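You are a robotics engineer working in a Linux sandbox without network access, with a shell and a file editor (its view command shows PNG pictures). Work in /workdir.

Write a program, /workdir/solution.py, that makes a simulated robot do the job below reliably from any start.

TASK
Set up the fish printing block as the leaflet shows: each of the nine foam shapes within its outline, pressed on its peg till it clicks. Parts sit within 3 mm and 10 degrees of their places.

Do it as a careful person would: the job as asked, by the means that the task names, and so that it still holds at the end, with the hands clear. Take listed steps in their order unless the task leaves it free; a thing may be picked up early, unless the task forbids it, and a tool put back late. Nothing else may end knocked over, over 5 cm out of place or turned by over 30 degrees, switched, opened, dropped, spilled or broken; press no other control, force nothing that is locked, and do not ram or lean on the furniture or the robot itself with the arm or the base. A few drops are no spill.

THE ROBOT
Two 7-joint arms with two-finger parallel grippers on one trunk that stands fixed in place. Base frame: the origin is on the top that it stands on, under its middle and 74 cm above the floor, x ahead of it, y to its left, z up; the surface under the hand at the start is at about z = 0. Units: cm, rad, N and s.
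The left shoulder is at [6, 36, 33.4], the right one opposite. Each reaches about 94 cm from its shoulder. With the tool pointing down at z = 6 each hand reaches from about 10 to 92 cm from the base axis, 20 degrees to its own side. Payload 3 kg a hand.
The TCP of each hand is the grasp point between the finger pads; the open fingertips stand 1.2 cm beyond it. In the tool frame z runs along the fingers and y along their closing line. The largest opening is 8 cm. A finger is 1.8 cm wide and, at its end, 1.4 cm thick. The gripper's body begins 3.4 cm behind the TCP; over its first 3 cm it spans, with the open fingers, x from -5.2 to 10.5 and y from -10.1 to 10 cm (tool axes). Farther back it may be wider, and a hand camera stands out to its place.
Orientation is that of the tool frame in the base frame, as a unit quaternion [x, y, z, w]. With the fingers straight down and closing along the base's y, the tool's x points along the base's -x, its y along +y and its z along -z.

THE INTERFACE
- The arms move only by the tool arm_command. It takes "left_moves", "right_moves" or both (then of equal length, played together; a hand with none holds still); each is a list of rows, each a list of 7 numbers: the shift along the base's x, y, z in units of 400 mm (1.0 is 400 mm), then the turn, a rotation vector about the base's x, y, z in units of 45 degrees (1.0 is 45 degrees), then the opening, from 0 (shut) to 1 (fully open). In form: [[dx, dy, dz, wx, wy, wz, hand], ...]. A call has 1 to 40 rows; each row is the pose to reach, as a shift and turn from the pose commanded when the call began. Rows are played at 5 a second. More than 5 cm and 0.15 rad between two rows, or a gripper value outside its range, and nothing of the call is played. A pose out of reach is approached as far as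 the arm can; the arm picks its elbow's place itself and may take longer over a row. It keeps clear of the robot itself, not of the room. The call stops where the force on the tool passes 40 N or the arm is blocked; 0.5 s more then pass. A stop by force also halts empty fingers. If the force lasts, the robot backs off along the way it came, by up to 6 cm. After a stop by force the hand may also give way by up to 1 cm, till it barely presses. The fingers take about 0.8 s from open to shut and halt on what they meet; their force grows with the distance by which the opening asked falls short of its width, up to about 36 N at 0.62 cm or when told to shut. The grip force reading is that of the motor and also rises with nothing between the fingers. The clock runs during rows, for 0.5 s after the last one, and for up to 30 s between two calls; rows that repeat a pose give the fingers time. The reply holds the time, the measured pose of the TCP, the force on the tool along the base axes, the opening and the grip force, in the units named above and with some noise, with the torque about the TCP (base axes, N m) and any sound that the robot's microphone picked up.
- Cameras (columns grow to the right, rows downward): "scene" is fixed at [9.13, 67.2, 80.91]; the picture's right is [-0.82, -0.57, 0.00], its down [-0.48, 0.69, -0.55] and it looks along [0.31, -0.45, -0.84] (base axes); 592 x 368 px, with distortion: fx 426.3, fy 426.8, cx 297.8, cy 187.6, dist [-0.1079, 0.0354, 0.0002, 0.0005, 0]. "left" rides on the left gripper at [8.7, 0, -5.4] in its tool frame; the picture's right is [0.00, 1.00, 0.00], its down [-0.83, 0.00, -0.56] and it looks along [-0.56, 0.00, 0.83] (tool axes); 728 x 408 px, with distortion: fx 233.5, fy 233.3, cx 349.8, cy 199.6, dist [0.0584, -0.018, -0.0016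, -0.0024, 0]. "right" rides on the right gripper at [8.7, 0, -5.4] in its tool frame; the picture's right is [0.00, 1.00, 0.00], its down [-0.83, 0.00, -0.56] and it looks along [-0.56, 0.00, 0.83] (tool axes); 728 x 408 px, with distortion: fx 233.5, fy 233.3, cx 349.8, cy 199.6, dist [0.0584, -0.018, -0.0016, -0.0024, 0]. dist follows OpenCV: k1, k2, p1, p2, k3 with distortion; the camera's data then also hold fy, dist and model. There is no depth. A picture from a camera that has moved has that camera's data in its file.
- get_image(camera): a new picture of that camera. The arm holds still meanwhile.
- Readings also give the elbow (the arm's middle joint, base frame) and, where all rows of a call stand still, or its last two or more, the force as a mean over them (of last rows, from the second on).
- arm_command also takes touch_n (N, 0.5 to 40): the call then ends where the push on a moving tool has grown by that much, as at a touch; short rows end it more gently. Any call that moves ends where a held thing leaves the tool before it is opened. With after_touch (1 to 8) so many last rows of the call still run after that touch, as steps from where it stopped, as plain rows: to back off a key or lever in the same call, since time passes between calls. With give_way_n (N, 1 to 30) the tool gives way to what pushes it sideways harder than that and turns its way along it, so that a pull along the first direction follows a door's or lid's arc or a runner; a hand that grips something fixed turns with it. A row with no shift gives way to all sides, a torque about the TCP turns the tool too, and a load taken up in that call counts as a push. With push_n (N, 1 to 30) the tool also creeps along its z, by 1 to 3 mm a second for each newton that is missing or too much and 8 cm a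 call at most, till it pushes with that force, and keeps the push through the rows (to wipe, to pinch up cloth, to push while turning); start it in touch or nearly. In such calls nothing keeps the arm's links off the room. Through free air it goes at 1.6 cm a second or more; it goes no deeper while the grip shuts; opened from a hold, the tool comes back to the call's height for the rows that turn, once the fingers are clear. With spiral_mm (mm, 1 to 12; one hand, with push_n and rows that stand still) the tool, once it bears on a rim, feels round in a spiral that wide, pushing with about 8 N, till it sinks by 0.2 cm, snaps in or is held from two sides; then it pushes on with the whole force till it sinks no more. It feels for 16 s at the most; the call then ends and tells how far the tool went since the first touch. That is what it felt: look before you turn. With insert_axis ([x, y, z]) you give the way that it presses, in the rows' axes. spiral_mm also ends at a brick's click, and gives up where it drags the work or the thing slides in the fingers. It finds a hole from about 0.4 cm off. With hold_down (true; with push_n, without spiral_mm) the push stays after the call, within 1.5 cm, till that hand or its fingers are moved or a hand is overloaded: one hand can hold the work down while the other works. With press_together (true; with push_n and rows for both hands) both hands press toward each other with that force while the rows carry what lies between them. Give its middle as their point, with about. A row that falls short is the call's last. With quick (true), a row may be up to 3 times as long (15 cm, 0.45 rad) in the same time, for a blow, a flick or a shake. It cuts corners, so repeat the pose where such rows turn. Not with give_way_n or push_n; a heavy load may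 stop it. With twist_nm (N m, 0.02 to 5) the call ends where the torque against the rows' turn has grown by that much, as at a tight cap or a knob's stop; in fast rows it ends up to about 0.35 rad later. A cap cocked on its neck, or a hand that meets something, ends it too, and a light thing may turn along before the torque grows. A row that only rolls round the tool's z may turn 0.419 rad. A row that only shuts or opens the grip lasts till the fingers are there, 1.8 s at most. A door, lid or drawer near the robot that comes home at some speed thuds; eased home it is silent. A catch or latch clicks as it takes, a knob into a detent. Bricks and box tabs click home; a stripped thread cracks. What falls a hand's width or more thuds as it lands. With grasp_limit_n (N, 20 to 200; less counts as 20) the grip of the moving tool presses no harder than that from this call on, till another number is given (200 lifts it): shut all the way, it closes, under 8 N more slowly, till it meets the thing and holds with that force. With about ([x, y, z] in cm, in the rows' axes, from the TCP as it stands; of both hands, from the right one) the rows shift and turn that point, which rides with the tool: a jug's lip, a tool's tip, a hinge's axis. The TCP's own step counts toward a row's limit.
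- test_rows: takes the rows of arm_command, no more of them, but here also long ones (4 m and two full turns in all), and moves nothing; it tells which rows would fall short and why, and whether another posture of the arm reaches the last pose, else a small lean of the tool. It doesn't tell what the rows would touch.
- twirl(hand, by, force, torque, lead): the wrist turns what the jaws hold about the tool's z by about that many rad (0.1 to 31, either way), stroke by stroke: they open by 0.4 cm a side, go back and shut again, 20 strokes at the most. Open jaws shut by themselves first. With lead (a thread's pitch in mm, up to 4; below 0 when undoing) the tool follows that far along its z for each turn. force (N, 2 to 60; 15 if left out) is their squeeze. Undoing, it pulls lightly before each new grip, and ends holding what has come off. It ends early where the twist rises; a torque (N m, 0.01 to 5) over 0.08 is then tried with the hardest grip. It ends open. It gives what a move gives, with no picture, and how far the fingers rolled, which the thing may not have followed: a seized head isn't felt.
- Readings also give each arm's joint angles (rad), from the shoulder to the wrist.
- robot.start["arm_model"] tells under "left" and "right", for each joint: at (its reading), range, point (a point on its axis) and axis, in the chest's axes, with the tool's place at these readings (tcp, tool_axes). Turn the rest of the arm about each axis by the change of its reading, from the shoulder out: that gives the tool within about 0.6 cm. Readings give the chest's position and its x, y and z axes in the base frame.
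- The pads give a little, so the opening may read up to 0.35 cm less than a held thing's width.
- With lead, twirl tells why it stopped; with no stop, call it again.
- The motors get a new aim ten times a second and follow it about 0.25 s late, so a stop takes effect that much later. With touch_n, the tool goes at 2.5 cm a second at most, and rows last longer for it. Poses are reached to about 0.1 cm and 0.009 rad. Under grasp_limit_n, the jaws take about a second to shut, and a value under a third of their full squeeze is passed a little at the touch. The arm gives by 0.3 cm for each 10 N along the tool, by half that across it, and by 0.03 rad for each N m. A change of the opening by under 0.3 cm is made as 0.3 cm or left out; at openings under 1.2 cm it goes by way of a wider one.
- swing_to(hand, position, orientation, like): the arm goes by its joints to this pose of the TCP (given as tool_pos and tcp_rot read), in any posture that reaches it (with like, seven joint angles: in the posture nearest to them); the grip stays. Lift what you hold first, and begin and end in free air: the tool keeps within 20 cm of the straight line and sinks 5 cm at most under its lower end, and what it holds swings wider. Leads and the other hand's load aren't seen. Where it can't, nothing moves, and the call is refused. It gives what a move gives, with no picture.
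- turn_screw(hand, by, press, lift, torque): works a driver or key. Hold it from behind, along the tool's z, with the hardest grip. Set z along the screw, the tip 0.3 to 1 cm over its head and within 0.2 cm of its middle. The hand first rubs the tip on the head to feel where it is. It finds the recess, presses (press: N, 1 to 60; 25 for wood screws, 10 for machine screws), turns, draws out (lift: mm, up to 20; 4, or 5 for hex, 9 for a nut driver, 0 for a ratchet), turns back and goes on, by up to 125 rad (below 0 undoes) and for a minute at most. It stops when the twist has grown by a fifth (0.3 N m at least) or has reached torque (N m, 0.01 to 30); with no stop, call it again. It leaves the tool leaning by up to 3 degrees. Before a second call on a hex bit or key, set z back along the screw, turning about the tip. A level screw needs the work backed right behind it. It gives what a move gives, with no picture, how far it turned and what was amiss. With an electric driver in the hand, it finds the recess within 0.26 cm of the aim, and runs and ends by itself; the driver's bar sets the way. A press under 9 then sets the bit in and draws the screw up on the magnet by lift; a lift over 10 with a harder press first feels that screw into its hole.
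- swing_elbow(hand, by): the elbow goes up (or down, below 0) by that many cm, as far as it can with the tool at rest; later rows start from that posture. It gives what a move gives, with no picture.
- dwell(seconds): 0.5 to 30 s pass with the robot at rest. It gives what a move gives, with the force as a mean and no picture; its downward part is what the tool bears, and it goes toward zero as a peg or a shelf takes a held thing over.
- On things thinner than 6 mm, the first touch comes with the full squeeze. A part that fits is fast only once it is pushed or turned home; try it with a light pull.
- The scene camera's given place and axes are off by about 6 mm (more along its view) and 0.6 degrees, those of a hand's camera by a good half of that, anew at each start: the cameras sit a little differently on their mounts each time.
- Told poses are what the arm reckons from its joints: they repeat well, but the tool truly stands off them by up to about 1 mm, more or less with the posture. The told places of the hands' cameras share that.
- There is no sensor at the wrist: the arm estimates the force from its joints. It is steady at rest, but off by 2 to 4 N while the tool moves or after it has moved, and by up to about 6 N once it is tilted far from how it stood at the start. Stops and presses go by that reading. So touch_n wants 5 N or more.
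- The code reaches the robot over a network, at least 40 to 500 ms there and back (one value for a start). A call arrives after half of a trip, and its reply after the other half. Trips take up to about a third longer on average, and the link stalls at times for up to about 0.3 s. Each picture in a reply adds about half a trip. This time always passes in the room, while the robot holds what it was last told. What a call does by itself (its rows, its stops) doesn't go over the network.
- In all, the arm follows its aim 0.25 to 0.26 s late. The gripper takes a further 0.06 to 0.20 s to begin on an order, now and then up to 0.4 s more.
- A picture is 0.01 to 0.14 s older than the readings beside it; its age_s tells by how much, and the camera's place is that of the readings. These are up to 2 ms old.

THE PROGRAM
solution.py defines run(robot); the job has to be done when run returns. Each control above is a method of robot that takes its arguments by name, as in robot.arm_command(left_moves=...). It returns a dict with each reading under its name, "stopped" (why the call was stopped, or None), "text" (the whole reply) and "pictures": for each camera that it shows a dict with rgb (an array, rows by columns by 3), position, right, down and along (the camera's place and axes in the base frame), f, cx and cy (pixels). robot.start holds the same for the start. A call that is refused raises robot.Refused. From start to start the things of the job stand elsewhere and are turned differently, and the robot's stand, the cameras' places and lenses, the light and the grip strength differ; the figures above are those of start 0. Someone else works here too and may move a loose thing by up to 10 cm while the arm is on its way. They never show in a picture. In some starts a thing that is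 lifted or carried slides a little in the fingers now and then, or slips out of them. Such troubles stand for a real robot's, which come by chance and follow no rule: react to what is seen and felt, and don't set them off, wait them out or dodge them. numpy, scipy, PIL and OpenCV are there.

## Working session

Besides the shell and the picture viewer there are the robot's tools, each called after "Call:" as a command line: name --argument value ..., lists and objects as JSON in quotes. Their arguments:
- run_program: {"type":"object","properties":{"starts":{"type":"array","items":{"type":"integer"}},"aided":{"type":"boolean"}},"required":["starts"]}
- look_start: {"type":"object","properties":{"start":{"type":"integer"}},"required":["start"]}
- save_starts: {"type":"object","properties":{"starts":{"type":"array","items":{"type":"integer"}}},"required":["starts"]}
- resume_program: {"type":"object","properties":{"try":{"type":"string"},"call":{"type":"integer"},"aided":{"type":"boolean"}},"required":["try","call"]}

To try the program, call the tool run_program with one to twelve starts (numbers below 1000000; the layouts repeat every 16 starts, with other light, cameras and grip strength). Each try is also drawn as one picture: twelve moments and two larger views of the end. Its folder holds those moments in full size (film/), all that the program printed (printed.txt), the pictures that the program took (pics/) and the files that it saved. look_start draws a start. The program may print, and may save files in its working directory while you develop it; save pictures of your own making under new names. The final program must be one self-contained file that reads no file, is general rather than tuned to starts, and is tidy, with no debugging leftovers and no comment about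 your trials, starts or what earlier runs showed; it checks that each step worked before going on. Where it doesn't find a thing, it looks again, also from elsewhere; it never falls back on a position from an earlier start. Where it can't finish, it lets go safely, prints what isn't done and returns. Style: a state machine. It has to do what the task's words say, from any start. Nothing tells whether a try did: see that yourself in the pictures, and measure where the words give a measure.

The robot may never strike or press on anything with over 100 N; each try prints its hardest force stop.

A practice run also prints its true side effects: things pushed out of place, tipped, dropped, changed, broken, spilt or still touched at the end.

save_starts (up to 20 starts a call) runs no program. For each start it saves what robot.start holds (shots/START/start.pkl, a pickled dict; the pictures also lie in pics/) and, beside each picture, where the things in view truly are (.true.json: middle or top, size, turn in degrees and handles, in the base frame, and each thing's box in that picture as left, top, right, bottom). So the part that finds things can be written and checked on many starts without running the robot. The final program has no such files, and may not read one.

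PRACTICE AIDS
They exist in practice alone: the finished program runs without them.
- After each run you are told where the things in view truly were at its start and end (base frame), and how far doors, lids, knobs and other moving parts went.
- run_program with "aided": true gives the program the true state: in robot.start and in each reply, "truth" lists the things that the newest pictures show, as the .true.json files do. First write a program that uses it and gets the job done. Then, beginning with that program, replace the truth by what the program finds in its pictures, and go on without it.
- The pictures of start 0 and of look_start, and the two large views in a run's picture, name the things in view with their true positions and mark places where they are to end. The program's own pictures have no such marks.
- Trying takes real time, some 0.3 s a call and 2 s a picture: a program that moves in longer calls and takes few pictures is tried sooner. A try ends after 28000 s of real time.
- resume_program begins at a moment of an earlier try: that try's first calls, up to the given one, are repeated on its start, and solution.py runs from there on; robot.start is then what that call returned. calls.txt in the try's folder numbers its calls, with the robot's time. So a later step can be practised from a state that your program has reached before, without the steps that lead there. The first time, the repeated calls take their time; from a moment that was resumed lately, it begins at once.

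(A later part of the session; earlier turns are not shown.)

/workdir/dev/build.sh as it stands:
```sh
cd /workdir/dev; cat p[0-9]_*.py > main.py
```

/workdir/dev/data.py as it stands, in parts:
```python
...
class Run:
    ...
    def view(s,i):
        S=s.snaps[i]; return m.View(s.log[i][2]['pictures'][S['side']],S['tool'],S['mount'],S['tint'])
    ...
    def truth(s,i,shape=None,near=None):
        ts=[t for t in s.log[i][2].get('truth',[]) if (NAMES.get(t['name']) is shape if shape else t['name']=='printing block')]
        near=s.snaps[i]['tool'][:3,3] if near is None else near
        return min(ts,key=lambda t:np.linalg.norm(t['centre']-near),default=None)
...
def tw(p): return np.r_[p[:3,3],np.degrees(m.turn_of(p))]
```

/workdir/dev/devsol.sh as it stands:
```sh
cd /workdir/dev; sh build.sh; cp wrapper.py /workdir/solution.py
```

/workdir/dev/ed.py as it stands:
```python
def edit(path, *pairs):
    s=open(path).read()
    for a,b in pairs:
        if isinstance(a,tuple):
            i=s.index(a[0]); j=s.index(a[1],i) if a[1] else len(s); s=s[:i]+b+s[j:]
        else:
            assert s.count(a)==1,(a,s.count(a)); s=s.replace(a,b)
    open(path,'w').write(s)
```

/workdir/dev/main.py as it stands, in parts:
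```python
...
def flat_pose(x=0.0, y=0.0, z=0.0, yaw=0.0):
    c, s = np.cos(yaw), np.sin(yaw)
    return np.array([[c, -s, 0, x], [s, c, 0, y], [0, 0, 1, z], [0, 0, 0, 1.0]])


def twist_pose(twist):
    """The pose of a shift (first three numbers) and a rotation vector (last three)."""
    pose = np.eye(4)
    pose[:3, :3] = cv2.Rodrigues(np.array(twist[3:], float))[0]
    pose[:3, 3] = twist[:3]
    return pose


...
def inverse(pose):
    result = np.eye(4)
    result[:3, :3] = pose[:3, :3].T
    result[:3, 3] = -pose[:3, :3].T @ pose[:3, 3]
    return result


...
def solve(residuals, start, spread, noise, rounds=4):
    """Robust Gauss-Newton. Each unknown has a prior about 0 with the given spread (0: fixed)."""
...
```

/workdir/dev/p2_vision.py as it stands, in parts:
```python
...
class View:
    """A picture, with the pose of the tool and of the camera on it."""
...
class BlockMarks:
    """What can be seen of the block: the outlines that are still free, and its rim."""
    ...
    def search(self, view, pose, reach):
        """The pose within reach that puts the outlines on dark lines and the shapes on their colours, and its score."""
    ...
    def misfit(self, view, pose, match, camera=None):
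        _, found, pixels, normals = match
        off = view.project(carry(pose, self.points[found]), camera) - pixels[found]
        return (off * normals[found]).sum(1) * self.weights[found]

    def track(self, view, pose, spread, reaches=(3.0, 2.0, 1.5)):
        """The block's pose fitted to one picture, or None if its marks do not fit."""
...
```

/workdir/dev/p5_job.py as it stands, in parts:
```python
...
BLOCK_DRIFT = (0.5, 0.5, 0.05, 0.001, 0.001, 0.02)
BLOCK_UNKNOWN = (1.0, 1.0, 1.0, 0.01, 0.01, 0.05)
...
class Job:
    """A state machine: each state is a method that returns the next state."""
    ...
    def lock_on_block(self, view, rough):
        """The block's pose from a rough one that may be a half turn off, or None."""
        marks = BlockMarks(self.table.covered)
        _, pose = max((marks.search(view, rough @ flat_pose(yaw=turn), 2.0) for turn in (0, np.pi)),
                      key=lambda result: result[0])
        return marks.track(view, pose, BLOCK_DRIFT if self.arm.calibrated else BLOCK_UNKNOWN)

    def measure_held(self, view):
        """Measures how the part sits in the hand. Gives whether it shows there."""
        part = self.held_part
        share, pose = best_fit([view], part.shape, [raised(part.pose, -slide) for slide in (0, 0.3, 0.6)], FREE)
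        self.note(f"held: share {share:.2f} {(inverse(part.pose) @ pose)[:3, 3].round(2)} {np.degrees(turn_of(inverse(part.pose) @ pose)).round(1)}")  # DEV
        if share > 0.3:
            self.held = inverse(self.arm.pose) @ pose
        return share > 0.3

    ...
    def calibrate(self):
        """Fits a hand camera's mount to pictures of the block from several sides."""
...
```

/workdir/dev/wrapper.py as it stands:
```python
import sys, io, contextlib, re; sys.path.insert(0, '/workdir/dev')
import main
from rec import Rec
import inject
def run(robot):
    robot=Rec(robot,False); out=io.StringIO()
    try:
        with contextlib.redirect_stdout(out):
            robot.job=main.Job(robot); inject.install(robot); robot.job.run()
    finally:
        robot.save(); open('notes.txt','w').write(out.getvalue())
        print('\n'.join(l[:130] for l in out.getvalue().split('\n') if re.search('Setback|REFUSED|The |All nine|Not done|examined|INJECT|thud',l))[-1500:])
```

```bash
cd /workdir/runs/018_start32; ls . film | head -30; cat printed.txt | cut -c1-200; head -5 calls.txt; tail -3 calls.txt; grep -rl "truly" . | head; cat film/*.json 2>/dev/null | head -20
```

```text
.:
calls.txt
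film
film.png
pics
printed.txt
solution.py

film:
00_0s.png
01_27s.png
02_54s.png
03_80s.png
04_108s.png
05_139s.png
06_176s.png
07_220s.png
08_272s.png
09_338s.png
10_421s.png
11_502s.png
 217.6 s  Setback in approach: no free way
 502.3 s  All nine shapes are pressed home.
1 1.3 s arm_command
2 2.9 s arm_command
3 4.7 s swing_to
4 6.9 s swing_to
5 7.3 s get_image
291 497.5 s get_image
292 500.0 s swing_to
293 502.3 s swing_to
```

View /workdir/runs/018_start32/film.png

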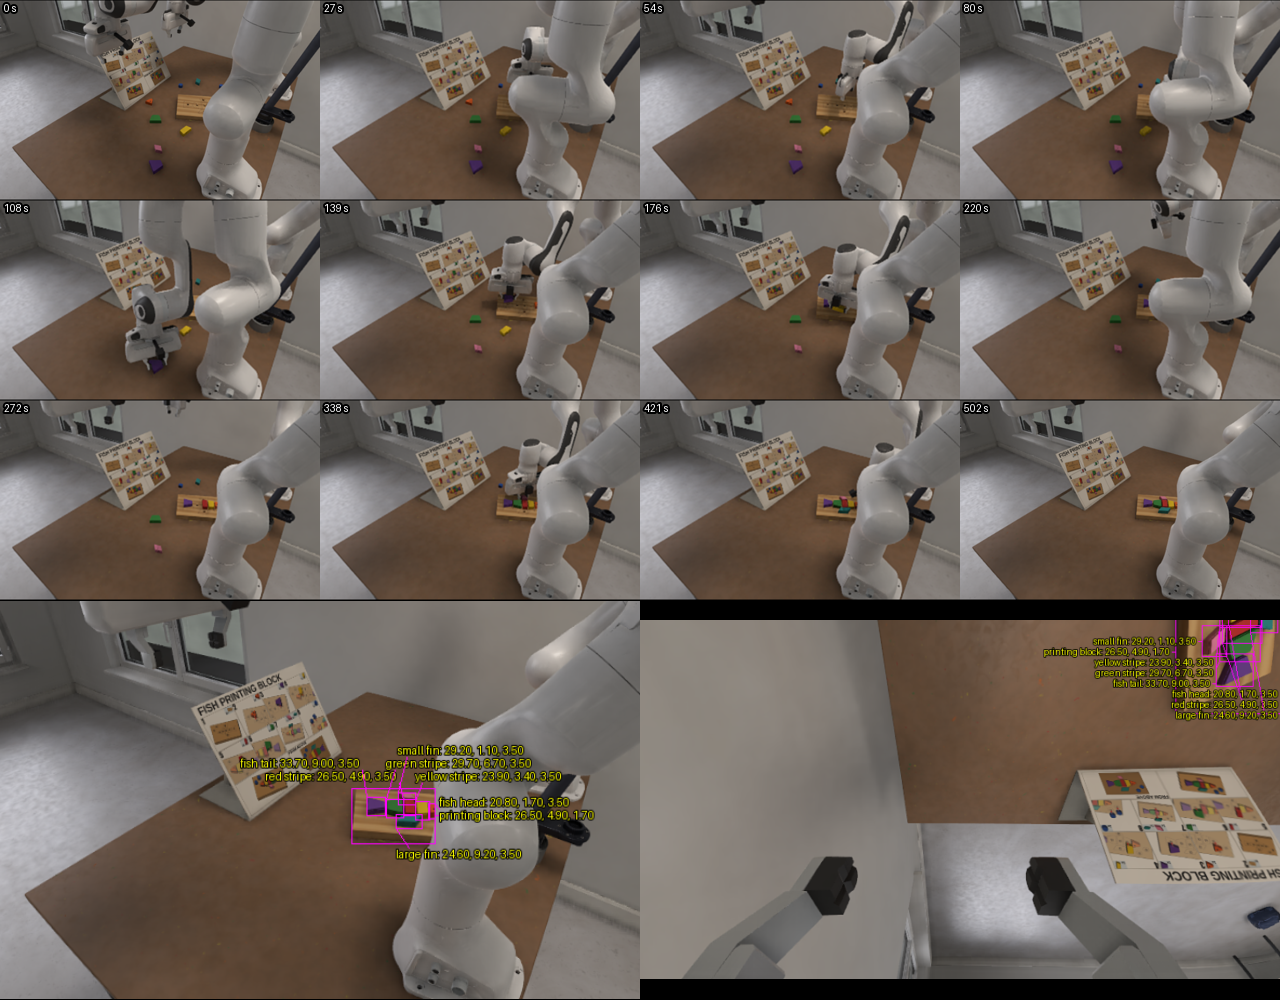

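```bash
cd /workdir/dev; cp ../solution.py fallback_018.py; sh devsol.sh
```

```text
(no output)
```

Call:
run_program --starts '[43,44,45,46,34,35,36,37,38,39,40,41]' --aided true

```text
start 43: the program ran to its end; ended at 514 s after 328 calls; force stops 2, the hardest at 40 N; side effects: none; picture: runs/019_start43/film.png
truly, at the start (base frame, cm): printing block middle [35.5, -14.7, 1.7], turned -89.0 degrees; fish head middle [50.6, -12.6, 0.9], turned -56.0 degrees; yellow stripe middle [25.9, 25.1, 0.9], turned 17.0 degrees; red stripe middle [37.1, -44.1, 0.9], turned 167.0 degrees; green stripe middle [35.3, 8.0, 0.9], turned 131.0 degrees; fish tail middle [50.9, 26.9, 0.9], turned -179.0 degrees; large fin middle [49.6, -52.7, 0.9], turned -44.0 degrees; small fin middle [22.6, -1.9, 0.9], turned 174.0 degrees; bubble middle [17.4, -10.3, 0.9], turned 84.0 degrees; bubble middle [34.6, -32.4, 0.9], turned 80.0 degrees; printing block leaflet middle [65.2, -6.4, 13.3], turned -88.0 degrees
truly, at the end (base frame, cm): printing block middle [35.4, -14.8, 1.7], turned -89.0 degrees; fish head middle [35.2, -8.2, 3.5], turned -89.0 degrees; yellow stripe middle [35.3, -11.8, 3.5], turned -89.0 degrees; red stripe middle [35.4, -14.8, 3.5], turned 91.0 degrees; green stripe middle [35.5, -18.5, 3.5], turned -89.0 degrees; fish tail middle [35.6, -23.0, 3.5], turned -89.0 degrees; large fin middle [40.1, -15.1, 3.5], turned 91.0 degrees; small fin middle [30.8, -15.3, 3.5], turned -89.0 degrees; bubble middle [41.0, -6.9, 3.5], turned 136.0 degrees; bubble middle [38.2, -3.8, 3.5], turned 92.0 degrees
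   REFUSED swing_to it found no way there; nothing moved
 203.6 s  Setback in align: the part has slid too far in the fingers
 513.8 s  All nine shapes are pressed home.

start 44: the program ran to its end; ended at 409 s after 286 calls; force stops 0; side effects: none; picture: runs/019_start44/film.png
truly, at the start (base frame, cm): printing block middle [29.8, -4.5, 1.7], turned 135.0 degrees; fish head middle [41.2, -34.3, 0.9], turned 78.0 degrees; yellow stripe middle [55.5, 20.6, 0.9], turned 177.0 degrees; red stripe middle [36.5, -26.7, 0.9], turned -103.0 degrees; green stripe middle [37.9, 31.0, 0.9], turned 151.0 degrees; fish tail middle [43.5, 19.4, 0.9], turned -126.0 degrees; large fin middle [24.4, -28.7, 0.9], turned 86.0 degrees; small fin middle [33.8, 20.2, 0.9], turned 107.0 degrees; bubble middle [54.0, -14.1, 0.9], turned 17.0 degrees; bubble middle [32.3, -33.9, 0.9], turned 86.0 degrees; printing block leaflet middle [67.7, -6.1, 13.3], turned -92.0 degrees
truly, at the end (base frame, cm): printing block middle [29.8, -4.5, 1.7], turned 135.0 degrees; fish head middle [34.5, -9.3, 3.5], turned 136.0 degrees; yellow stripe middle [32.0, -6.7, 3.5], turned 135.0 degrees; red stripe middle [29.8, -4.5, 3.5], turned -45.0 degrees; green stripe middle [27.3, -1.9, 3.5], turned 134.0 degrees; fish tail middle [24.1, 1.3, 3.5], turned 134.0 degrees; large fin middle [26.2, -7.6, 3.5], turned -45.0 degrees; small fin middle [32.8, -1.0, 3.5], turned 135.0 degrees; bubble middle [31.2, -14.2, 3.5], turned 11.0 degrees; bubble middle [35.4, -14.5, 3.5], turned 101.0 degrees
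 408.6 s  All nine shapes are pressed home.

start 45: the program ran to its end; ended at 544 s after 320 calls; force stops 1, the hardest at 40 N; side effects: none; picture: runs/019_start45/film.png
truly, at the start (base frame, cm): printing block middle [26.6, 3.6, 1.7], turned -127.0 degrees; fish head middle [46.2, -21.3, 0.9], turned 73.0 degrees; yellow stripe middle [42.1, 27.0, 0.9], turned 4.0 degrees; red stripe middle [46.5, -11.5, 0.9], turned -39.0 degrees; green stripe middle [24.7, 23.8, 0.9], turned -90.0 degrees; fish tail middle [51.8, 42.6, 0.9], turned 159.0 degrees; large fin middle [41.5, -28.9, 0.9], turned -148.0 degrees; small fin middle [38.1, 46.4, 0.9], turned -132.0 degrees; bubble middle [54.0, -32.9, 0.9], turned 139.0 degrees; bubble middle [32.1, -19.6, 0.9], turned 81.0 degrees; printing block leaflet middle [61.4, 1.7, 13.3], turned -92.0 degrees
truly, at the end (base frame, cm): printing block middle [26.6, 3.6, 1.7], turned -127.0 degrees; fish head middle [30.7, 8.9, 3.5], turned -127.0 degrees; yellow stripe middle [28.5, 6.0, 3.5], turned -127.0 degrees; red stripe middle [26.6, 3.6, 3.5], turned -128.0 degrees; green stripe middle [24.4, 0.7, 3.5], turned -127.0 degrees; fish tail middle [21.7, -2.9, 3.5], turned -127.0 degrees; large fin middle [30.1, 0.4, 3.5], turned -127.0 degrees; small fin middle [22.8, 6.1, 3.5], turned -128.0 degrees; bubble middle [35.8, 10.4, 3.5], turned 171.0 degrees; bubble middle [36.0, 6.2, 3.5], turned 94.0 degrees
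 543.6 s  All nine shapes are pressed home.

start 46: the program ran to its end; ended at 362 s after 276 calls; force stops 0; side effects: none; picture: runs/019_start46/film.png
truly, at the start (base frame, cm): printing block middle [39.9, 9.9, 1.7], turned 179.0 degrees; fish head middle [45.1, -32.5, 0.9], turned 146.0 degrees; yellow stripe middle [41.1, 42.2, 0.9], turned -71.0 degrees; red stripe middle [40.4, -6.3, 0.9], turned -149.0 degrees; green stripe middle [45.7, 27.6, 0.9], turned 147.0 degrees; fish tail middle [35.3, 30.7, 0.9], turned 157.0 degrees; large fin middle [29.9, -5.6, 0.9], turned -147.0 degrees; small fin middle [15.9, 19.4, 0.9], turned 53.0 degrees; bubble middle [36.1, -19.4, 0.9], turned -127.0 degrees; bubble middle [23.6, -12.9, 0.9], turned -138.0 degrees; printing block leaflet middle [66.8, 10.9, 13.3], turned -92.0 degrees
truly, at the end (base frame, cm): printing block middle [39.9, 9.9, 1.7], turned 179.0 degrees; fish head middle [46.6, 9.7, 3.5], turned 178.0 degrees; yellow stripe middle [43.0, 9.8, 3.5], turned 179.0 degrees; red stripe middle [39.9, 9.9, 3.5], turned 180.0 degrees; green stripe middle [36.3, 10.0, 3.5], turned 177.0 degrees; fish tail middle [31.7, 10.1, 3.5], turned 178.0 degrees; large fin middle [39.4, 5.2, 3.5], turned 179.0 degrees; small fin middle [39.6, 14.5, 3.5], turned 178.0 degrees; bubble middle [50.8, 6.5, 3.5], turned -103.0 degrees; bubble middle [47.6, 3.9, 3.5], turned -100.0 degrees
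 362.3 s  All nine shapes are pressed home.

start 34: the program ran to its end; ended at 601 s after 353 calls; force stops 1, the hardest at 40 N; side effects: none; picture: runs/019_start34/film.png
truly, at the start (base frame, cm): printing block middle [38.1, 1.3, 1.7], turned -86.0 degrees; fish head middle [13.6, -13.1, 0.9], turned 134.0 degrees; yellow stripe middle [43.6, 26.0, 0.9], turned 52.0 degrees; red stripe middle [30.1, -19.9, 0.9], turned -128.0 degrees; green stripe middle [18.2, 0.5, 0.9], turned -174.0 degrees; fish tail middle [26.0, 31.8, 0.9], turned -116.0 degrees; large fin middle [45.5, -25.3, 0.9], turned -11.0 degrees; small fin middle [51.0, 35.2, 0.9], turned -49.0 degrees; bubble middle [24.5, -0.7, 0.9], turned -102.0 degrees; bubble middle [30.0, -26.5, 0.9], turned 25.0 degrees; printing block leaflet middle [66.6, 5.8, 13.3], turned -94.0 degrees
truly, at the end (base frame, cm): printing block middle [38.2, 1.3, 1.7], turned -86.0 degrees; fish head middle [37.8, 8.0, 3.5], turned -86.0 degrees; yellow stripe middle [38.0, 4.4, 3.5], turned -85.0 degrees; red stripe middle [38.2, 1.3, 3.5], turned -86.0 degrees; green stripe middle [38.5, -2.3, 3.5], turned -86.0 degrees; fish tail middle [38.8, -6.9, 3.5], turned -86.0 degrees; large fin middle [42.9, 1.2, 3.5], turned -86.0 degrees; small fin middle [33.7, 0.6, 3.5], turned 94.0 degrees; bubble middle [43.5, 9.5, 3.5], turned -147.0 degrees; bubble middle [40.6, 12.5, 3.5], turned 60.0 degrees
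 261.4 s  Setback in lower: stopped in row 6 (left hand): the force on the tool passed its limit at 40 N (the readings are from af
 527.6 s  Setback in lower: the arm fell short
 600.4 s  All nine shapes are pressed home.

start 35: the program ran to its end; ended at 347 s after 267 calls; force stops 0; side effects: none; picture: runs/019_start35/film.png
truly, at the start (base frame, cm): printing block middle [36.9, 0.6, 1.7], turned -97.0 degrees; fish head middle [39.4, -20.8, 0.9], turned -73.0 degrees; yellow stripe middle [39.2, 24.8, 0.9], turned 22.0 degrees; red stripe middle [20.9, -21.1, 0.9], turned -84.0 degrees; green stripe middle [20.2, -9.8, 0.9], turned -121.0 degrees; fish tail middle [20.8, 10.8, 0.9], turned 5.0 degrees; large fin middle [19.9, -0.8, 0.9], turned 22.0 degrees; small fin middle [47.7, 37.2, 0.9], turned -118.0 degrees; bubble middle [50.0, -18.9, 0.9], turned -151.0 degrees; printing block leaflet middle [65.9, -10.3, 13.3], turned -92.0 degrees
truly, at the end (base frame, cm): printing block middle [36.9, 0.5, 1.7], turned -97.0 degrees; fish head middle [37.7, 7.2, 3.5], turned -96.0 degrees; yellow stripe middle [37.3, 3.6, 3.5], turned -98.0 degrees; red stripe middle [36.9, 0.5, 3.5], turned -97.0 degrees; green stripe middle [36.5, -3.1, 3.5], turned -96.0 degrees; fish tail middle [36.0, -7.6, 3.5], turned -97.0 degrees; large fin middle [41.6, -0.4, 3.5], turned 83.0 degrees; small fin middle [32.3, 0.7, 3.5], turned 83.0 degrees; bubble middle [41.3, 11.1, 3.5], turned -127.0 degrees; bubble middle [43.6, 7.6, 3.5], turned 55.0 degrees
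 347.2 s  All nine shapes are pressed home.

start 36: the program ran to its end; ended at 505 s after 374 calls; force stops 0; side effects: none; picture: runs/019_start36/film.png
truly, at the start (base frame, cm): printing block middle [26.0, -2.1, 1.7], turned -121.0 degrees; fish head middle [27.5, -29.2, 0.9], turned 83.0 degrees; yellow stripe middle [48.3, 18.4, 0.9], turned -164.0 degrees; red stripe middle [49.1, -40.6, 0.9], turned -48.0 degrees; green stripe middle [17.2, 22.2, 0.9], turned -150.0 degrees; fish tail middle [62.2, 22.7, 0.9], turned 100.0 degrees; large fin middle [34.3, -35.0, 0.9], turned -78.0 degrees; small fin middle [30.3, 32.7, 0.9], turned 135.0 degrees; bubble middle [23.7, -36.5, 0.9], turned -97.0 degrees; bubble middle [49.0, -16.6, 0.9], turned 48.0 degrees; printing block leaflet middle [66.4, -11.4, 13.3], turned -91.0 degrees
truly, at the end (base frame, cm): printing block middle [26.0, -2.2, 1.7], turned -121.0 degrees; fish head middle [29.5, 3.5, 3.5], turned -121.0 degrees; yellow stripe middle [27.6, 0.5, 3.5], turned -121.0 degrees; red stripe middle [26.0, -2.2, 3.5], turned 59.0 degrees; green stripe middle [24.1, -5.3, 3.5], turned -121.0 degrees; fish tail middle [21.8, -9.2, 3.5], turned -121.0 degrees; large fin middle [29.8, -4.9, 3.5], turned -121.0 degrees; small fin middle [21.9, -0.1, 3.5], turned 58.0 degrees; bubble middle [35.0, 1.5, 3.5], turned -76.0 degrees; bubble middle [34.4, 5.6, 3.5], turned 46.0 degrees
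   REFUSED swing_to it found no way there; nothing moved
   REFUSED swing_to it found no way there; nothing moved
   REFUSED swing_to it found no way there; nothing moved
  55.0 s  Setback in approach: no free way
   REFUSED swing_to it found no way there; nothing moved
   REFUSED swing_to it found no way there; nothing moved
   REFUSED swing_to it found no way there; nothing moved
  70.6 s  Setback in approach: no free way
 207.1 s  Setback in grasp: the fingers shut to 0.0 cm, not 2.4
 505.0 s  All nine shapes are pressed home.

start 37: the program ran to its end; ended at 635 s after 381 calls; force stops 1, the hardest at 40 N; side effects: none; picture: runs/019_start37/film.png
truly, at the start (base frame, cm): printing block middle [25.4, 9.5, 1.7], turned 35.0 degrees; fish head middle [49.1, -19.2, 0.9], turned -47.0 degrees; yellow stripe middle [46.4, 30.5, 0.9], turned -140.0 degrees; red stripe middle [37.5, -19.5, 0.9], turned 164.0 degrees; green stripe middle [29.6, 29.8, 0.9], turned -132.0 degrees; fish tail middle [46.7, 14.1, 0.9], turned -90.0 degrees; large fin middle [41.5, -33.2, 0.9], turned 41.0 degrees; small fin middle [38.6, 29.1, 0.9], turned -7.0 degrees; bubble middle [22.0, -17.3, 0.9], turned 146.0 degrees; bubble middle [51.0, -27.5, 0.9], turned 46.0 degrees; printing block leaflet middle [66.7, -5.3, 13.3], turned -95.0 degrees
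truly, at the end (base frame, cm): printing block middle [25.4, 9.5, 1.7], turned 35.0 degrees; fish head middle [19.9, 5.8, 3.5], turned 35.0 degrees; yellow stripe middle [22.9, 7.8, 3.5], turned 35.0 degrees; red stripe middle [25.4, 9.5, 3.5], turned -146.0 degrees; green stripe middle [28.4, 11.6, 3.5], turned 34.0 degrees; fish tail middle [32.1, 14.2, 3.5], turned 34.0 degrees; large fin middle [23.1, 13.6, 3.5], turned 35.0 degrees; small fin middle [28.3, 6.0, 3.5], turned 35.0 degrees; bubble middle [14.6, 5.9, 3.5], turned 84.0 degrees; bubble middle [15.7, 9.9, 3.5], turned 158.0 degrees
 324.0 s  Setback in carry: stopped in row 13 (right hand): the held thing left the tool; the commanded pose is now the measured o
 350.9 s  examined: views 4 share 0.89 at [ 44.92 -15.72   1.31] tilt 90 low -0.00
 361.1 s  Setback in carry: stopped in row 3 (right hand): the held thing left the tool; the commanded pose is now the measured on
 392.2 s  examined: views 4 share 0.89 at [ 44.69 -16.11   1.31] tilt 88 low -0.02
 485.0 s  Setback in grasp: the fingers shut to 0.0 cm, not 2.6
 635.2 s  All nine shapes are pressed home.

start 38: the program ran to its end; ended at 439 s after 314 calls; force stops 1, the hardest at 40 N; side effects: none; picture: runs/019_start38/film.png
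truly, at the start (base frame, cm): printing block middle [31.3, -2.5, 1.7], turned -81.0 degrees; fish head middle [35.6, -21.2, 0.9], turned -1.0 degrees; yellow stripe middle [35.4, 16.6, 0.9], turned 60.0 degrees; red stripe middle [47.9, -5.0, 0.9], turned 93.0 degrees; green stripe middle [47.0, 3.8, 0.9], turned -138.0 degrees; fish tail middle [14.5, 26.5, 0.9], turned -103.0 degrees; large fin middle [25.0, -25.1, 0.9], turned -110.0 degrees; small fin middle [30.7, 27.1, 0.9], turned 130.0 degrees; bubble middle [9.8, -9.1, 0.9], turned -42.0 degrees; bubble middle [27.3, -34.2, 0.9], turned -5.0 degrees; printing block leaflet middle [62.8, -8.0, 13.3], turned -92.0 degrees
truly, at the end (base frame, cm): printing block middle [31.3, -2.5, 1.7], turned -81.0 degrees; fish head middle [30.2, 4.1, 3.5], turned -81.0 degrees; yellow stripe middle [30.8, 0.5, 3.5], turned -81.0 degrees; red stripe middle [31.3, -2.5, 3.5], turned 99.0 degrees; green stripe middle [31.9, -6.1, 3.5], turned -81.0 degrees; fish tail middle [32.6, -10.6, 3.5], turned -81.0 degrees; large fin middle [36.0, -2.1, 3.5], turned -81.0 degrees; small fin middle [26.8, -3.6, 3.5], turned 99.0 degrees; bubble middle [35.8, 6.1, 3.5], turned -3.0 degrees; bubble middle [32.6, 8.9, 3.5], turned 15.0 degrees
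   REFUSED swing_to it found no way there; nothing moved
   REFUSED swing_to it found no way there; nothing moved
   REFUSED swing_to it found no way there; nothing moved
  92.2 s  Setback in approach: no free way
   REFUSED swing_to it found no way there; nothing moved
 439.1 s  All nine shapes are pressed home.

start 39: the program ran to its end; ended at 472 s after 337 calls; force stops 0; side effects: none; picture: runs/019_start39/film.png
truly, at the start (base frame, cm): printing block middle [25.3, 2.1, 1.7], turned -174.0 degrees; fish head middle [48.5, -21.5, 0.9], turned -119.0 degrees; yellow stripe middle [26.4, 27.8, 0.9], turned 42.0 degrees; red stripe middle [11.1, -14.3, 0.9], turned 13.0 degrees; green stripe middle [40.6, 22.8, 0.9], turned -7.0 degrees; fish tail middle [21.1, 18.7, 0.9], turned 137.0 degrees; large fin middle [26.4, -17.6, 0.9], turned 174.0 degrees; small fin middle [36.2, 36.2, 0.9], turned 72.0 degrees; bubble middle [44.5, -8.9, 0.9], turned 172.0 degrees; bubble middle [60.3, -19.3, 0.9], turned 43.0 degrees; printing block leaflet middle [63.0, 8.2, 13.3], turned -79.0 degrees
truly, at the end (base frame, cm): printing block middle [25.3, 2.1, 1.7], turned -174.0 degrees; fish head middle [31.9, 2.8, 3.5], turned -174.0 degrees; yellow stripe middle [28.3, 2.4, 3.5], turned -174.0 degrees; red stripe middle [25.3, 2.1, 3.5], turned 6.0 degrees; green stripe middle [21.7, 1.7, 3.5], turned -174.0 degrees; fish tail middle [17.1, 1.3, 3.5], turned -174.0 degrees; large fin middle [25.3, -2.6, 3.5], turned -174.0 degrees; small fin middle [24.4, 6.6, 3.5], turned 6.0 degrees; bubble middle [36.5, 0.1, 3.5], turned 178.0 degrees; bubble middle [33.6, -2.9, 3.5], turned 110.0 degrees
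 211.2 s  Setback in grasp: the fingers shut to 0.0 cm, not 5.4
 471.8 s  All nine shapes are pressed home.

start 40: the program ran to its end; ended at 423 s after 299 calls; force stops 0; side effects: none; picture: runs/019_start40/film.png
truly, at the start (base frame, cm): printing block middle [34.5, -7.0, 1.7], turned -97.0 degrees; fish head middle [51.6, -29.5, 0.9], turned 2.0 degrees; yellow stripe middle [47.0, 30.0, 0.9], turned -7.0 degrees; red stripe middle [40.9, -40.1, 0.9], turned -24.0 degrees; green stripe middle [36.1, 23.8, 0.9], turned 32.0 degrees; fish tail middle [49.2, -1.4, 0.9], turned 106.0 degrees; large fin middle [49.1, -51.3, 0.9], turned -102.0 degrees; small fin middle [16.2, -5.5, 0.9], turned 92.0 degrees; bubble middle [47.4, -36.7, 0.9], turned -138.0 degrees; bubble middle [31.0, -30.0, 0.9], turned 38.0 degrees; printing block leaflet middle [66.8, -7.4, 13.3], turned -89.0 degrees
truly, at the end (base frame, cm): printing block middle [34.5, -7.0, 1.7], turned -97.0 degrees; fish head middle [35.3, -0.4, 3.5], turned -96.0 degrees; yellow stripe middle [34.9, -4.0, 3.5], turned -98.0 degrees; red stripe middle [34.5, -7.0, 3.5], turned -97.0 degrees; green stripe middle [34.1, -10.7, 3.5], turned -96.0 degrees; fish tail middle [33.6, -15.2, 3.5], turned -97.0 degrees; large fin middle [39.1, -8.0, 3.5], turned -97.0 degrees; small fin middle [29.9, -6.9, 3.5], turned -97.0 degrees; bubble middle [41.2, 0.0, 3.5], turned -74.0 degrees; bubble middle [38.8, 3.5, 3.5], turned 62.0 degrees
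 422.5 s  All nine shapes are pressed home.

start 41: the program ran to its end; ended at 405 s after 241 calls; force stops 0; side effects: none; picture: runs/019_start41/film.png
truly, at the start (base frame, cm): printing block middle [26.4, -13.1, 1.7], turned -13.0 degrees; fish head middle [48.8, -6.5, 0.9], turned -48.0 degrees; yellow stripe middle [40.0, 15.8, 0.9], turned -145.0 degrees; red stripe middle [25.5, -28.9, 0.9], turned 51.0 degrees; green stripe middle [32.8, 6.4, 0.9], turned -153.0 degrees; fish tail middle [17.6, 18.9, 0.9], turned -71.0 degrees; large fin middle [46.0, -35.6, 0.9], turned 145.0 degrees; small fin middle [49.9, 12.6, 0.9], turned 103.0 degrees; bubble middle [28.8, -37.6, 0.9], turned -80.0 degrees; bubble middle [28.0, -45.7, 0.9], turned 172.0 degrees; printing block leaflet middle [66.4, -15.2, 13.3], turned -93.0 degrees
truly, at the end (base frame, cm): printing block middle [26.4, -13.1, 1.7], turned -13.0 degrees; fish head middle [48.8, -6.5, 0.9], turned -48.0 degrees; yellow stripe middle [40.0, 15.8, 0.9], turned -145.0 degrees; red stripe middle [25.5, -28.9, 0.9], turned 51.0 degrees; green stripe middle [32.8, 6.4, 0.9], turned -153.0 degrees; fish tail middle [17.6, 18.9, 0.9], turned -71.0 degrees; large fin middle [46.0, -35.6, 0.9], turned 145.0 degrees; small fin middle [49.9, 12.6, 0.9], turned 103.0 degrees; bubble middle [28.8, -37.6, 0.9], turned -80.0 degrees; bubble middle [28.0, -45.7, 0.9], turned 172.0 degrees
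  60.3 s  Setback in calibrate: the block does not show where it was
  83.7 s  Setback in calibrate: the block does not show where it was
 105.2 s  Setback in calibrate: the block does not show where it was
 126.5 s  Setback in calibrate: the block does not show where it was
 152.6 s  Setback in calibrate: the block does not show where it was
 176.5 s  Setback in calibrate: the block does not show where it was
 198.2 s  Setback in calibrate: the block does not show where it was
 224.4 s  Setback in calibrate: the block does not show where it was
 247.9 s  Setback in calibrate: the block does not show where it was
 269.6 s  Setback in calibrate: the block does not show where it was
 291.0 s  Setback in calibrate: the block does not show where it was
 312.2 s  Setback in calibrate: the block does not show where it was
 333.9 s  Setback in calibrate: the block does not show where it was
 355.5 s  Setback in calibrate: the block does not show where it was
 376.8 s  Setback in calibrate: the block does not show where it was
 398.1 s  Setback in calibrate: the block does not show where it was
 404.5 s  Not done: head, tail, yellow stripe, red stripe, green stripe, small fin, large fin, bubble, bubble
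```

```bash
cd /workdir/runs/019_start41; head -48 notes.txt | cut -c1-160; cat ../../dev/data.py; cat ../../dev/show.py
```

```text
   0.0 s  clear_hands
   3.0 s  survey
   pic 4
   pic 6
   pic 10
   pic 12
  20.2 s  calibrate
   pic 14
   pic 16
   pic 18
   pic 20
  34.1 s  mount [0.23 0.13 0.55] level 0.10 misfit 0.23 views 4
  34.1 s  calibrate
   pic 25
   pic 28
   pic 30
   pic 33
  60.3 s  Setback in calibrate: the block does not show where it was
  60.3 s  recover
  64.0 s  locate
   pic 38
   pic 40
  72.1 s  block found [ 0.05 -0.18 -1.21]
  72.1 s  calibrate
   pic 42
   pic 45
   pic 47
  83.7 s  Setback in calibrate: the block does not show where it was
  83.7 s  recover
  87.1 s  locate
   pic 51
   pic 53
  93.2 s  block found [ 0.02 -0.01 -1.27]
  93.2 s  calibrate
   pic 55
   pic 58
   pic 60
 105.2 s  Setback in calibrate: the block does not show where it was
 105.2 s  recover
 108.5 s  locate
   pic 64
   pic 66
 114.6 s  block found [-0.02  0.   -1.27]
 114.6 s  calibrate
   pic 68
   pic 71
   pic 73
 126.5 s  Setback in calibrate: the block does not show where it was
import pickle,numpy as np,sys,glob,cv2,os
np.set_printoptions(precision=2,suppress=True,linewidth=200)
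sys.path.insert(0,'/workdir/dev')
import main as m
from replay import crop,dots,sheet
NAMES={'fish head':m.HEAD,'fish tail':m.TAIL,'yellow stripe':m.YELLOW,'red stripe':m.RED,'green stripe':m.GREEN,'small fin':m.SMALL_FIN,'large fin':m.LARGE_FIN,'bubble':m.BUBBLE}
class Run:
    def __init__(s,name):
        s.dir=glob.glob(f'/workdir/runs/{name}')[0]; s.name=s.dir.split('/')[-1]
        s.start,s.log=pickle.load(open(s.dir+'/log.pkl','rb')); s.snaps=pickle.load(open(s.dir+'/snaps.pkl','rb'))
    def view(s,i):
        S=s.snaps[i]; return m.View(s.log[i][2]['pictures'][S['side']],S['tool'],S['mount'],S['tint'])
    def shape(s,i): return m.PLACES[s.snaps[i]['place']].shape
    def truth(s,i,shape=None,near=None):
        ts=[t for t in s.log[i][2].get('truth',[]) if (NAMES.get(t['name']) is shape if shape else t['name']=='printing block')]
        near=s.snaps[i]['tool'][:3,3] if near is None else near
        return min(ts,key=lambda t:np.linalg.norm(t['centre']-near),default=None)
    def holds(s):
        out=[]
        for i,S in s.snaps.items():
            if S['held'] is None or S['opening']<1: continue
            if S['state']=='grasp': out.append([])
            if out: out[-1].append(i)
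        return out
def mid(sh): return np.r_[(sh.outline.max(0)+sh.outline.min(0))/2,0.85]
def tw(p): return np.r_[p[:3,3],np.degrees(m.turn_of(p))]
import sys,pickle,cv2,numpy as np
# show.py run idx[:cx,cy,half] ...
run=sys.argv[1]
import glob
run=glob.glob(f'/workdir/runs/{run}*')[0]
start,log=pickle.load(open(run+'/log.pkl','rb'))
ims=[]
for a in sys.argv[2:]:
    i,*crop=a.split(':'); p=list(log[int(i)][2]['pictures'].values())[0]; im=p['rgb'][:,:,::-1].copy()
    if crop:
        cx,cy,h=map(float,crop[0].split(',')); S=240/h
        im=cv2.warpAffine(im,np.array([[S,0,240-S*cx],[0,S,180-S*cy]]),(480,360),flags=cv2.INTER_CUBIC)
    else: im=cv2.copyMakeBorder(cv2.resize(im,(480,269),interpolation=cv2.INTER_AREA),0,91 if any(':' in x for x in sys.argv[2:]) else 0,0,0,0)
    im=cv2.convertScaleAbs(im,alpha=min(2,110/im[:269].mean())); im=cv2.rotate(im,cv2.ROTATE_180); cv2.putText(im,i,(4,16),0,0.6,(0,255,255),2); ims.append(im)
n=min(3,len(ims))
while len(ims)%n: ims.append(ims[0]*0)
cv2.imwrite('/workdir/pics/a.png',np.vstack([np.hstack(ims[k:k+n]) for k in range(0,len(ims),n)]))
```

```bash
cd /workdir/dev; python show.py 019_start41 25 28 30 33 45 47; cat > v1.py <<'EOF'
from data import *
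R=Run('019_start41')
for i in (14,16,18,20,25,28,30,33,40,42,45,47):
    v=R.view(i); S=R.snaps[i]; marks=m.BlockMarks()
    res=[marks.search(v,S['block']@m.flat_pose(yaw=t),2.0) for t in (0,np.pi)]
    _,pose=max(res,key=lambda r:r[0])
    p=marks.track(v,pose,m.BLOCK_UNKNOWN)
    tw_=np.zeros(6)
    for reach in (3,2,1.5):
        match=marks.match(v,pose@m.twist_pose(tw_),reach); tw_=m.solve(lambda x:marks.misfit(v,pose@m.twist_pose(x),match),tw_,m.BLOCK_UNKNOWN,0.25)
    f=pose@m.twist_pose(tw_)
    print(i,S['side'],[round(r[0],2) for r in res],tw(m.inverse(S['block'])@pose),p is not None,tw(m.inverse(S['block'])@f),match[0].sum(),match[1].sum(),(np.abs(marks.misfit(v,f,match))<0.5).sum())
t=R.truth(14); print(t, R.snaps[25]['block'])
EOF
python v1.py
```

```text
14 left [np.float32(2.33), np.float32(4.15)] [  0.23   0.05   0.     0.     0.   178.85] True [  0.23   0.11   0.65  -0.27   0.45 179.31] 539 539 539
16 left [np.float32(2.35), np.float32(4.01)] [  0.28  -0.18   0.     0.     0.   178.85] True [  0.45  -0.24   0.52  -0.18   0.31 179.39] 507 506 506
18 left [np.float32(2.7), np.float32(3.86)] [ -0.05   0.23   0.     0.     0.   180.  ] True [  0.02   0.35   0.54  -0.11  -0.47 179.55] 532 531 526
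20 left [np.float32(2.36), np.float32(4.29)] [  0.23   0.05   0.     0.     0.   178.85] True [  0.48   0.2    0.46  -0.25  -0.44 179.33] 492 491 490
25 right [np.float32(1.94), np.float32(1.38)] [ 0.08 -0.34 -0.    0.    0.    1.15] True [ 0.05 -0.21 -1.27  0.09 -0.13  0.03] 539 539 539
28 right [np.float32(1.93), np.float32(1.58)] [-0.14  0.09  0.    0.   -0.   -1.15] False [-0.1   0.01 -0.17  0.29  1.24 -1.36] 500 190 104
30 right [np.float32(1.76), np.float32(1.28)] [ 0.28 -0.17 -0.    0.    0.    1.15] True [ 0.36  0.47 -1.09  0.09  0.07  0.23] 535 534 533
33 right [np.float32(2.07), np.float32(1.54)] [-0.03 -0.37 -0.    0.    0.    1.15] False [ 0.02 -0.38  0.01 -0.2   2.62  1.54] 493 225 112
40 right [np.float32(2.12), np.float32(1.52)] [ 0.2  -0.32 -0.    0.    0.    0.  ] True [ 0.05 -0.18 -1.21  0.23 -0.06  0.03] 539 539 539
42 right [np.float32(2.01), np.float32(1.36)] [ 0.05 -0.23  0.    0.    0.    1.15] True [ 0.03 -0.01 -1.27  0.26 -0.2   0.1 ] 539 539 539
45 right [np.float32(1.94), np.float32(1.43)] [-0.2  -0.17  0.    0.    0.    1.15] False [-0.27 -0.14  0.16  0.37  0.11  1.37] 502 197 91
47 right [np.float32(1.79), np.float32(1.23)] [ 0.14 -0.09  0.    0.    0.    1.15] False [ 0.13 -0.03 -0.1  -1.31  1.57  1.84] 530 209 100
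{'name': 'printing block', 'centre': [26.4, -13.1, 1.7], 'size': [27.0, 17.0, 3.4], 'yaw': -13.0, 'tilt': 0, 'foot_top_z': [0.0, 3.4]} [[  0.97   0.23  -0.    26.35]
 [ -0.23   0.97   0.   -13.11]
 [  0.    -0.     1.     2.6 ]
 [  0.     0.     0.     1.  ]]
```

View /workdir/pics/a.png

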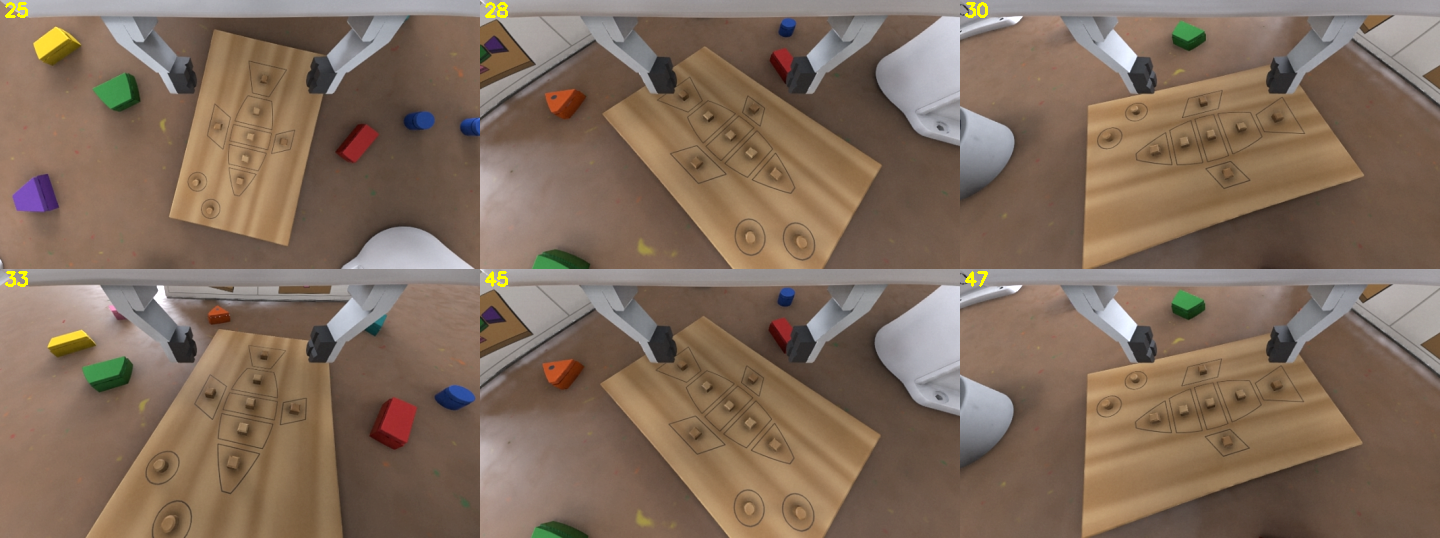

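```bash
cd /workdir/runs; grep -h "mount \[" 01[3-7]*/printed.txt 019*/notes.txt | sed 's/.*mount//' | sort -t']' -k1 | awk '{print}' | tr -d '[]' | awk '{printf "%s %s %s L%s m%s v%s | ", $1,$2,$3,$5,$7,$9; if (NR%3==0) print ""}'
```

```text
0. 0.33 -0.34 L0.14 m0.50 v4 | 0.02 0.12 -0.59 L-0.06 m0.25 v4 | 0.02 -0.1 -0.56 L0.10 m0.27 v4 | 
0.02 -0.36 -0.94 L0.05 m0.11 v3 | 0.03 0.11 -0.12 L0.10 m0.21 v4 | 0.03 -0.2 0.25 L0.04 m0.21 v4 | 
0.04 -0.43 -0.66 L-0.00 m0.27 v4 | 0.07 0.21 -0.54 L0.04 m0.22 v4 | 0.07 -0.1 0.26 L-0.05 m0.12 v4 | 
0.09 0.66 -0.35 L0.06 m0.25 v4 | 0.11 -0.07 0.26 L-0.03 m0.14 v4 | 0.11 -0.12 -0.43 L0.04 m0.21 v4 | 
0.13 -0.14 -0.45 L0.01 m0.24 v4 | 0.16 -0.26 -0.86 L0.07 m0.23 v4 | 0.16 -0.59 -0.05 L0.04 m0.24 v4 | 
0.22 -0.29 0. L0.09 m0.10 v4 | 0.23 -0.27 -0.03 L0.12 m0.11 v4 | 0.27 0.05 -0.59 L0.12 m0.47 v4 | 
0.27 -0.17 -0.6 L0.02 m0.23 v4 | 0.37 0.43 -0.89 L0.11 m0.30 v4 | 0.59 -0.05 -0.19 L-0.07 m0.13 v4 | 
0.65 -0.02 -0.22 L-0.03 m0.11 v4 | -0.01 0.43 -0.05 L0.05 m0.21 v4 | -0.09 0.09 -0.1 L0.08 m0.24 v4 | 
-0.09 0.17 -0.55 L0.00 m0.27 v4 | -0.1 0.3 -0.49 L0.06 m0.28 v4 | -0.11 0.1 -0.36 L0.10 m0.31 v4 | 
-0.11 0.17 -0.3 L-0.02 m0.29 v4 | -0.11 -0.28 -0.93 L0.04 m0.27 v4 | -0.13 0.25 0.61 L0.11 m0.33 v4 | 
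-0.16 0.24 -0.06 L0.04 m0.27 v4 | -0.18 0.34 0.41 L0.02 m0.25 v4 | -0.21 -0.34 -0.55 L0.05 m0.24 v4 | 
-0.22 0.1 -0.09 L0.07 m0.30 v4 | -0.23 -0.14 0.28 L0.04 m0.24 v4 | -0.24 0.08 -0.27 L0.02 m0.29 v4 | 
-0.24 0.41 -0.38 L0.07 m0.10 v4 | -0.26 0.15 0.59 L0.08 m0.21 v4 | -0.27 0.47 -0.27 L-0.01 m0.24 v4 | 
-0.31 0.1 -0.01 L-0.01 m0.09 v4 | -0.33 0.32 -0.58 L-0.10 m0.33 v4 | -0.33 -0.22 0.58 L0.01 m0.42 v4 | 
-0.47 0.07 0.28 L0.03 m0.24 v4 | 0.02 0.03 0.16 L0.11 m0.12 v4 | 0.02 0.27 0.28 L0.07 m0.19 v4 | 
0.09 0.01 0.26 L0.00 m0.11 v4 | 0.1 0.43 0.09 L0.08 m0.31 v4 | 0.11 0.03 0.45 L0.04 m0.24 v4 | 
0.23 0.13 0.55 L0.10 m0.23 v4 | 0.36 0.57 0.92 L0.01 m0.31 v4 | 
```

```bash
cd /workdir/dev; cat > /tmp/e.py <<'EOF'
from ed import edit
edit('p5_job.py',(("""        _, pose = max((marks.search(view, rough @ flat_pose(yaw=turn), 2.0)""","""    def measure_held"""),
"""        for height in (0, -0.7, 0.7, -1.4, 1.4, -2.1, 2.1)[:1 if self.arm.calibrated else None]:
            _, pose = max((marks.search(view, rough @ flat_pose(z=height, yaw=turn), 2.0) for turn in (0, np.pi)),
                          key=lambda result: result[0])
            pose = marks.track(view, pose, BLOCK_DRIFT if self.arm.calibrated else BLOCK_UNKNOWN)
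            if pose is not None:
                return pose
        return None

"""))
EOF
PYTHONPATH=. python /tmp/e.py; sh build.sh; cat > v1.py <<'EOF'
from data import *
import time
R=Run('019_start41')
class A: calibrated=False
class T: covered=[]
J=m.Job.__new__(m.Job); J.arm=A; J.table=T
for extra in (0,-0.8,1.3,2.5,3.2):
    views=[];poses=[]; t0=time.time()
    for i in (25,28,30,33):
        S=R.snaps[i]; mount=S['mount']@m.flat_pose(z=-extra*-1)
        v=m.View(R.log[i][2]['pictures'][S['side']],S['tool'],mount,S['tint']); p=J.lock_on_block(v,S['block'])
        if p is not None: views.append(v); poses.append(p)
    mo,b,mis=m.calibrate(views,poses,m.BlockMarks(),mount)
    print(extra,len(views),tw(m.inverse(mount)@mo),tw(m.inverse(S['block'])@b),mis,time.time()-t0)
EOF
python v1.py
```

```text
0 4 [ 0.15 -0.03 -1.27 -0.06  0.22 -0.22] [-0.    0.03  0.02  0.05  0.01  0.3 ] 0.2880672681270674 1.4820590019226074
-0.8 4 [ 0.15 -0.02 -0.49 -0.03  0.21 -0.22] [-0.    0.03  0.03  0.06  0.02  0.3 ] 0.28625642200661283 0.9878273010253906
1.3 4 [ 0.15 -0.06 -2.55 -0.12  0.21 -0.21] [-0.    0.03  0.    0.05  0.01  0.3 ] 0.28898895826561066 3.441051483154297Traceback (most recent call last):
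  File "/workdir/dev/v1.py", line 13, in <module>
    mo,b,mis=m.calibrate(views,poses,m.BlockMarks(),mount)
             ~~~~~~~~~~~^^^^^^^^^^^^^^^^^^^^^^^^^^^^^^^^^^
  File "/workdir/dev/main.py", line 480, in calibrate
    start = flat_pose(*poses[0][:3, 3], yaw_of(poses[0]))
                       ~~~~~^^^
IndexError: list index out of range
```

```bash
cd /workdir/runs; grep -B22 -A22 "Setback in lower" 019_start34/notes.txt | cut -c1-200
```

```text
 216.0 s  lower
 221.1 s  lowered [ 0.06 -0.    0.52] push 3.3
 225.0 s  check_seat
   pic 128
 225.0 s  block moved [ 0.03 -0.01  0.03]
 225.0 s  seat: 1.00
 225.0 s  press
   135 arm_c l t 235.2 [38.23, 1.24, 5.61] F [-3.9, 4.7, 22.9] op 0.0 26.6 {'heard': 'snap'}
 235.2 s  pressed: snap push 22.9 height -0.03
 238.4 s  choose
 238.4 s  green stripe: left aside False at [18.1  0.5  0.1] grip 0.0 leans -0.00 -0.00
 238.4 s  approach
   pic 140
 243.6 s  lying: sure True share 0.84 socket 0.00
 243.6 s  grasp
 250.2 s  carry
 255.9 s  align
   pic 146
 255.9 s  held: share 0.88 [ 0.07 -0.07 -0.01] [0.3 0.4 1.1]
 255.9 s  block moved [-0.06  0.06 -0.02]
 255.9 s  lower
   149 arm_c l t 261.4 [38.4, -0.82, 5.01] F [1.4, -1.9, 2.5] op 5.28 34.9 {'stopped in row 6 (left hand)': 'the force on the tool passed its limit at 40 N (the readings are from '}
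 261.4 s  Setback in lower: stopped in row 6 (left hand): the force on the tool passed its limit at 40 N (the readings are from after the stop); the commanded pose is now the measured one
 261.4 s  recover
 261.4 s  lay_aside
 261.4 s  carry
 265.5 s  set_down
   152 arm_c l t 269.1 [40.99, 24.01, 1.79] F [0.1, 0.0, -0.6] op 5.28 34.9 {'stopped in row 12 (left hand)': 'the force on the tool changed by as much as was asked; the commanded p'}
 269.1 s  let_go
 272.6 s  choose
 272.6 s  green stripe: right aside False at [41.  22.5  0.1] grip 0.0 leans 0.00 -0.00
 272.6 s  approach
   pic 158
 280.7 s  lying: sure True share 0.66 socket 0.00
 280.7 s  grasp
 287.2 s  carry
 291.4 s  align
   pic 164
 291.4 s  held: share 0.90 [ 0.01 -0.06 -0.01] [ 0.2 -0.4 -1.1]
 291.4 s  block moved [ 0.02 -0.05 -0.03]
 291.4 s  lower
 296.8 s  lowered [-0.07 -0.03  0.38] push 0.7
 301.1 s  check_seat
   pic 171
 301.1 s  block moved [-0.05  0.03  0.05]
--
 501.7 s  held: share 0.72 [ 0.01 -0.   -0.01] [ 0.5 -0.3  0. ]
 501.7 s  block moved [-0.02 -0.04  0.04]
 501.7 s  lower
 506.8 s  lowered [0.02 0.01 0.73] push 8.6
 508.1 s  align
   pic 297
 508.1 s  held: share 0.61 [-0.03  0.05  0.03] [0.5 0.7 0. ]
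 508.1 s  block moved [ 0.04  0.03 -0.04]
 508.1 s  lower
 513.3 s  lowered [0.03 0.16 0.79] push 12.3
 514.6 s  align
   pic 302
 514.6 s  held: share 0.73 [ 0.02 -0.05 -0.03] [-0.3 -0.3 -0. ]
 514.6 s  block moved [-0.02  0.    0.02]
 514.6 s  lower
 519.7 s  lowered [ 0.   -0.2   0.85] push 9.7
 521.0 s  align
   pic 307
 521.0 s  held: share 0.70 [-0.01  0.03  0.01] [ 0.5 -0.3 -0. ]
 521.0 s  block moved [ 0.   -0.01 -0.  ]
 521.0 s  lower
 526.4 s  lowered [ 0.17 -0.05  0.88] push 12.9
 527.6 s  Setback in lower: the arm fell short
 527.6 s  recover
 527.6 s  lay_aside
 527.6 s  carry
 534.2 s  set_down
 537.5 s  let_go
 540.8 s  choose
 540.8 s  bubble: right aside False at [44.1 24.   0.1] grip 0.0 leans -0.00 -0.00
 540.8 s  approach
   pic 320
 550.5 s  lying: sure True share 0.85 socket 0.00
 550.5 s  grasp
 556.9 s  carry
 560.3 s  align
   pic 326
 560.3 s  held: share 0.74 [0.01 0.01 0.05] [ 0.2  0.3 -0. ]
 560.3 s  block moved [ 0.01  0.04 -0.05]
 560.3 s  lower
 565.4 s  lowered [-0.04  0.06  0.8 ] push 9.5
 566.7 s  align
   pic 331
 566.7 s  held: share 0.65 [ 0.   -0.   -0.01] [ 0.1 -0.2 -0. ]
 566.7 s  block moved [ 0.02 -0.02 -0.03]
```

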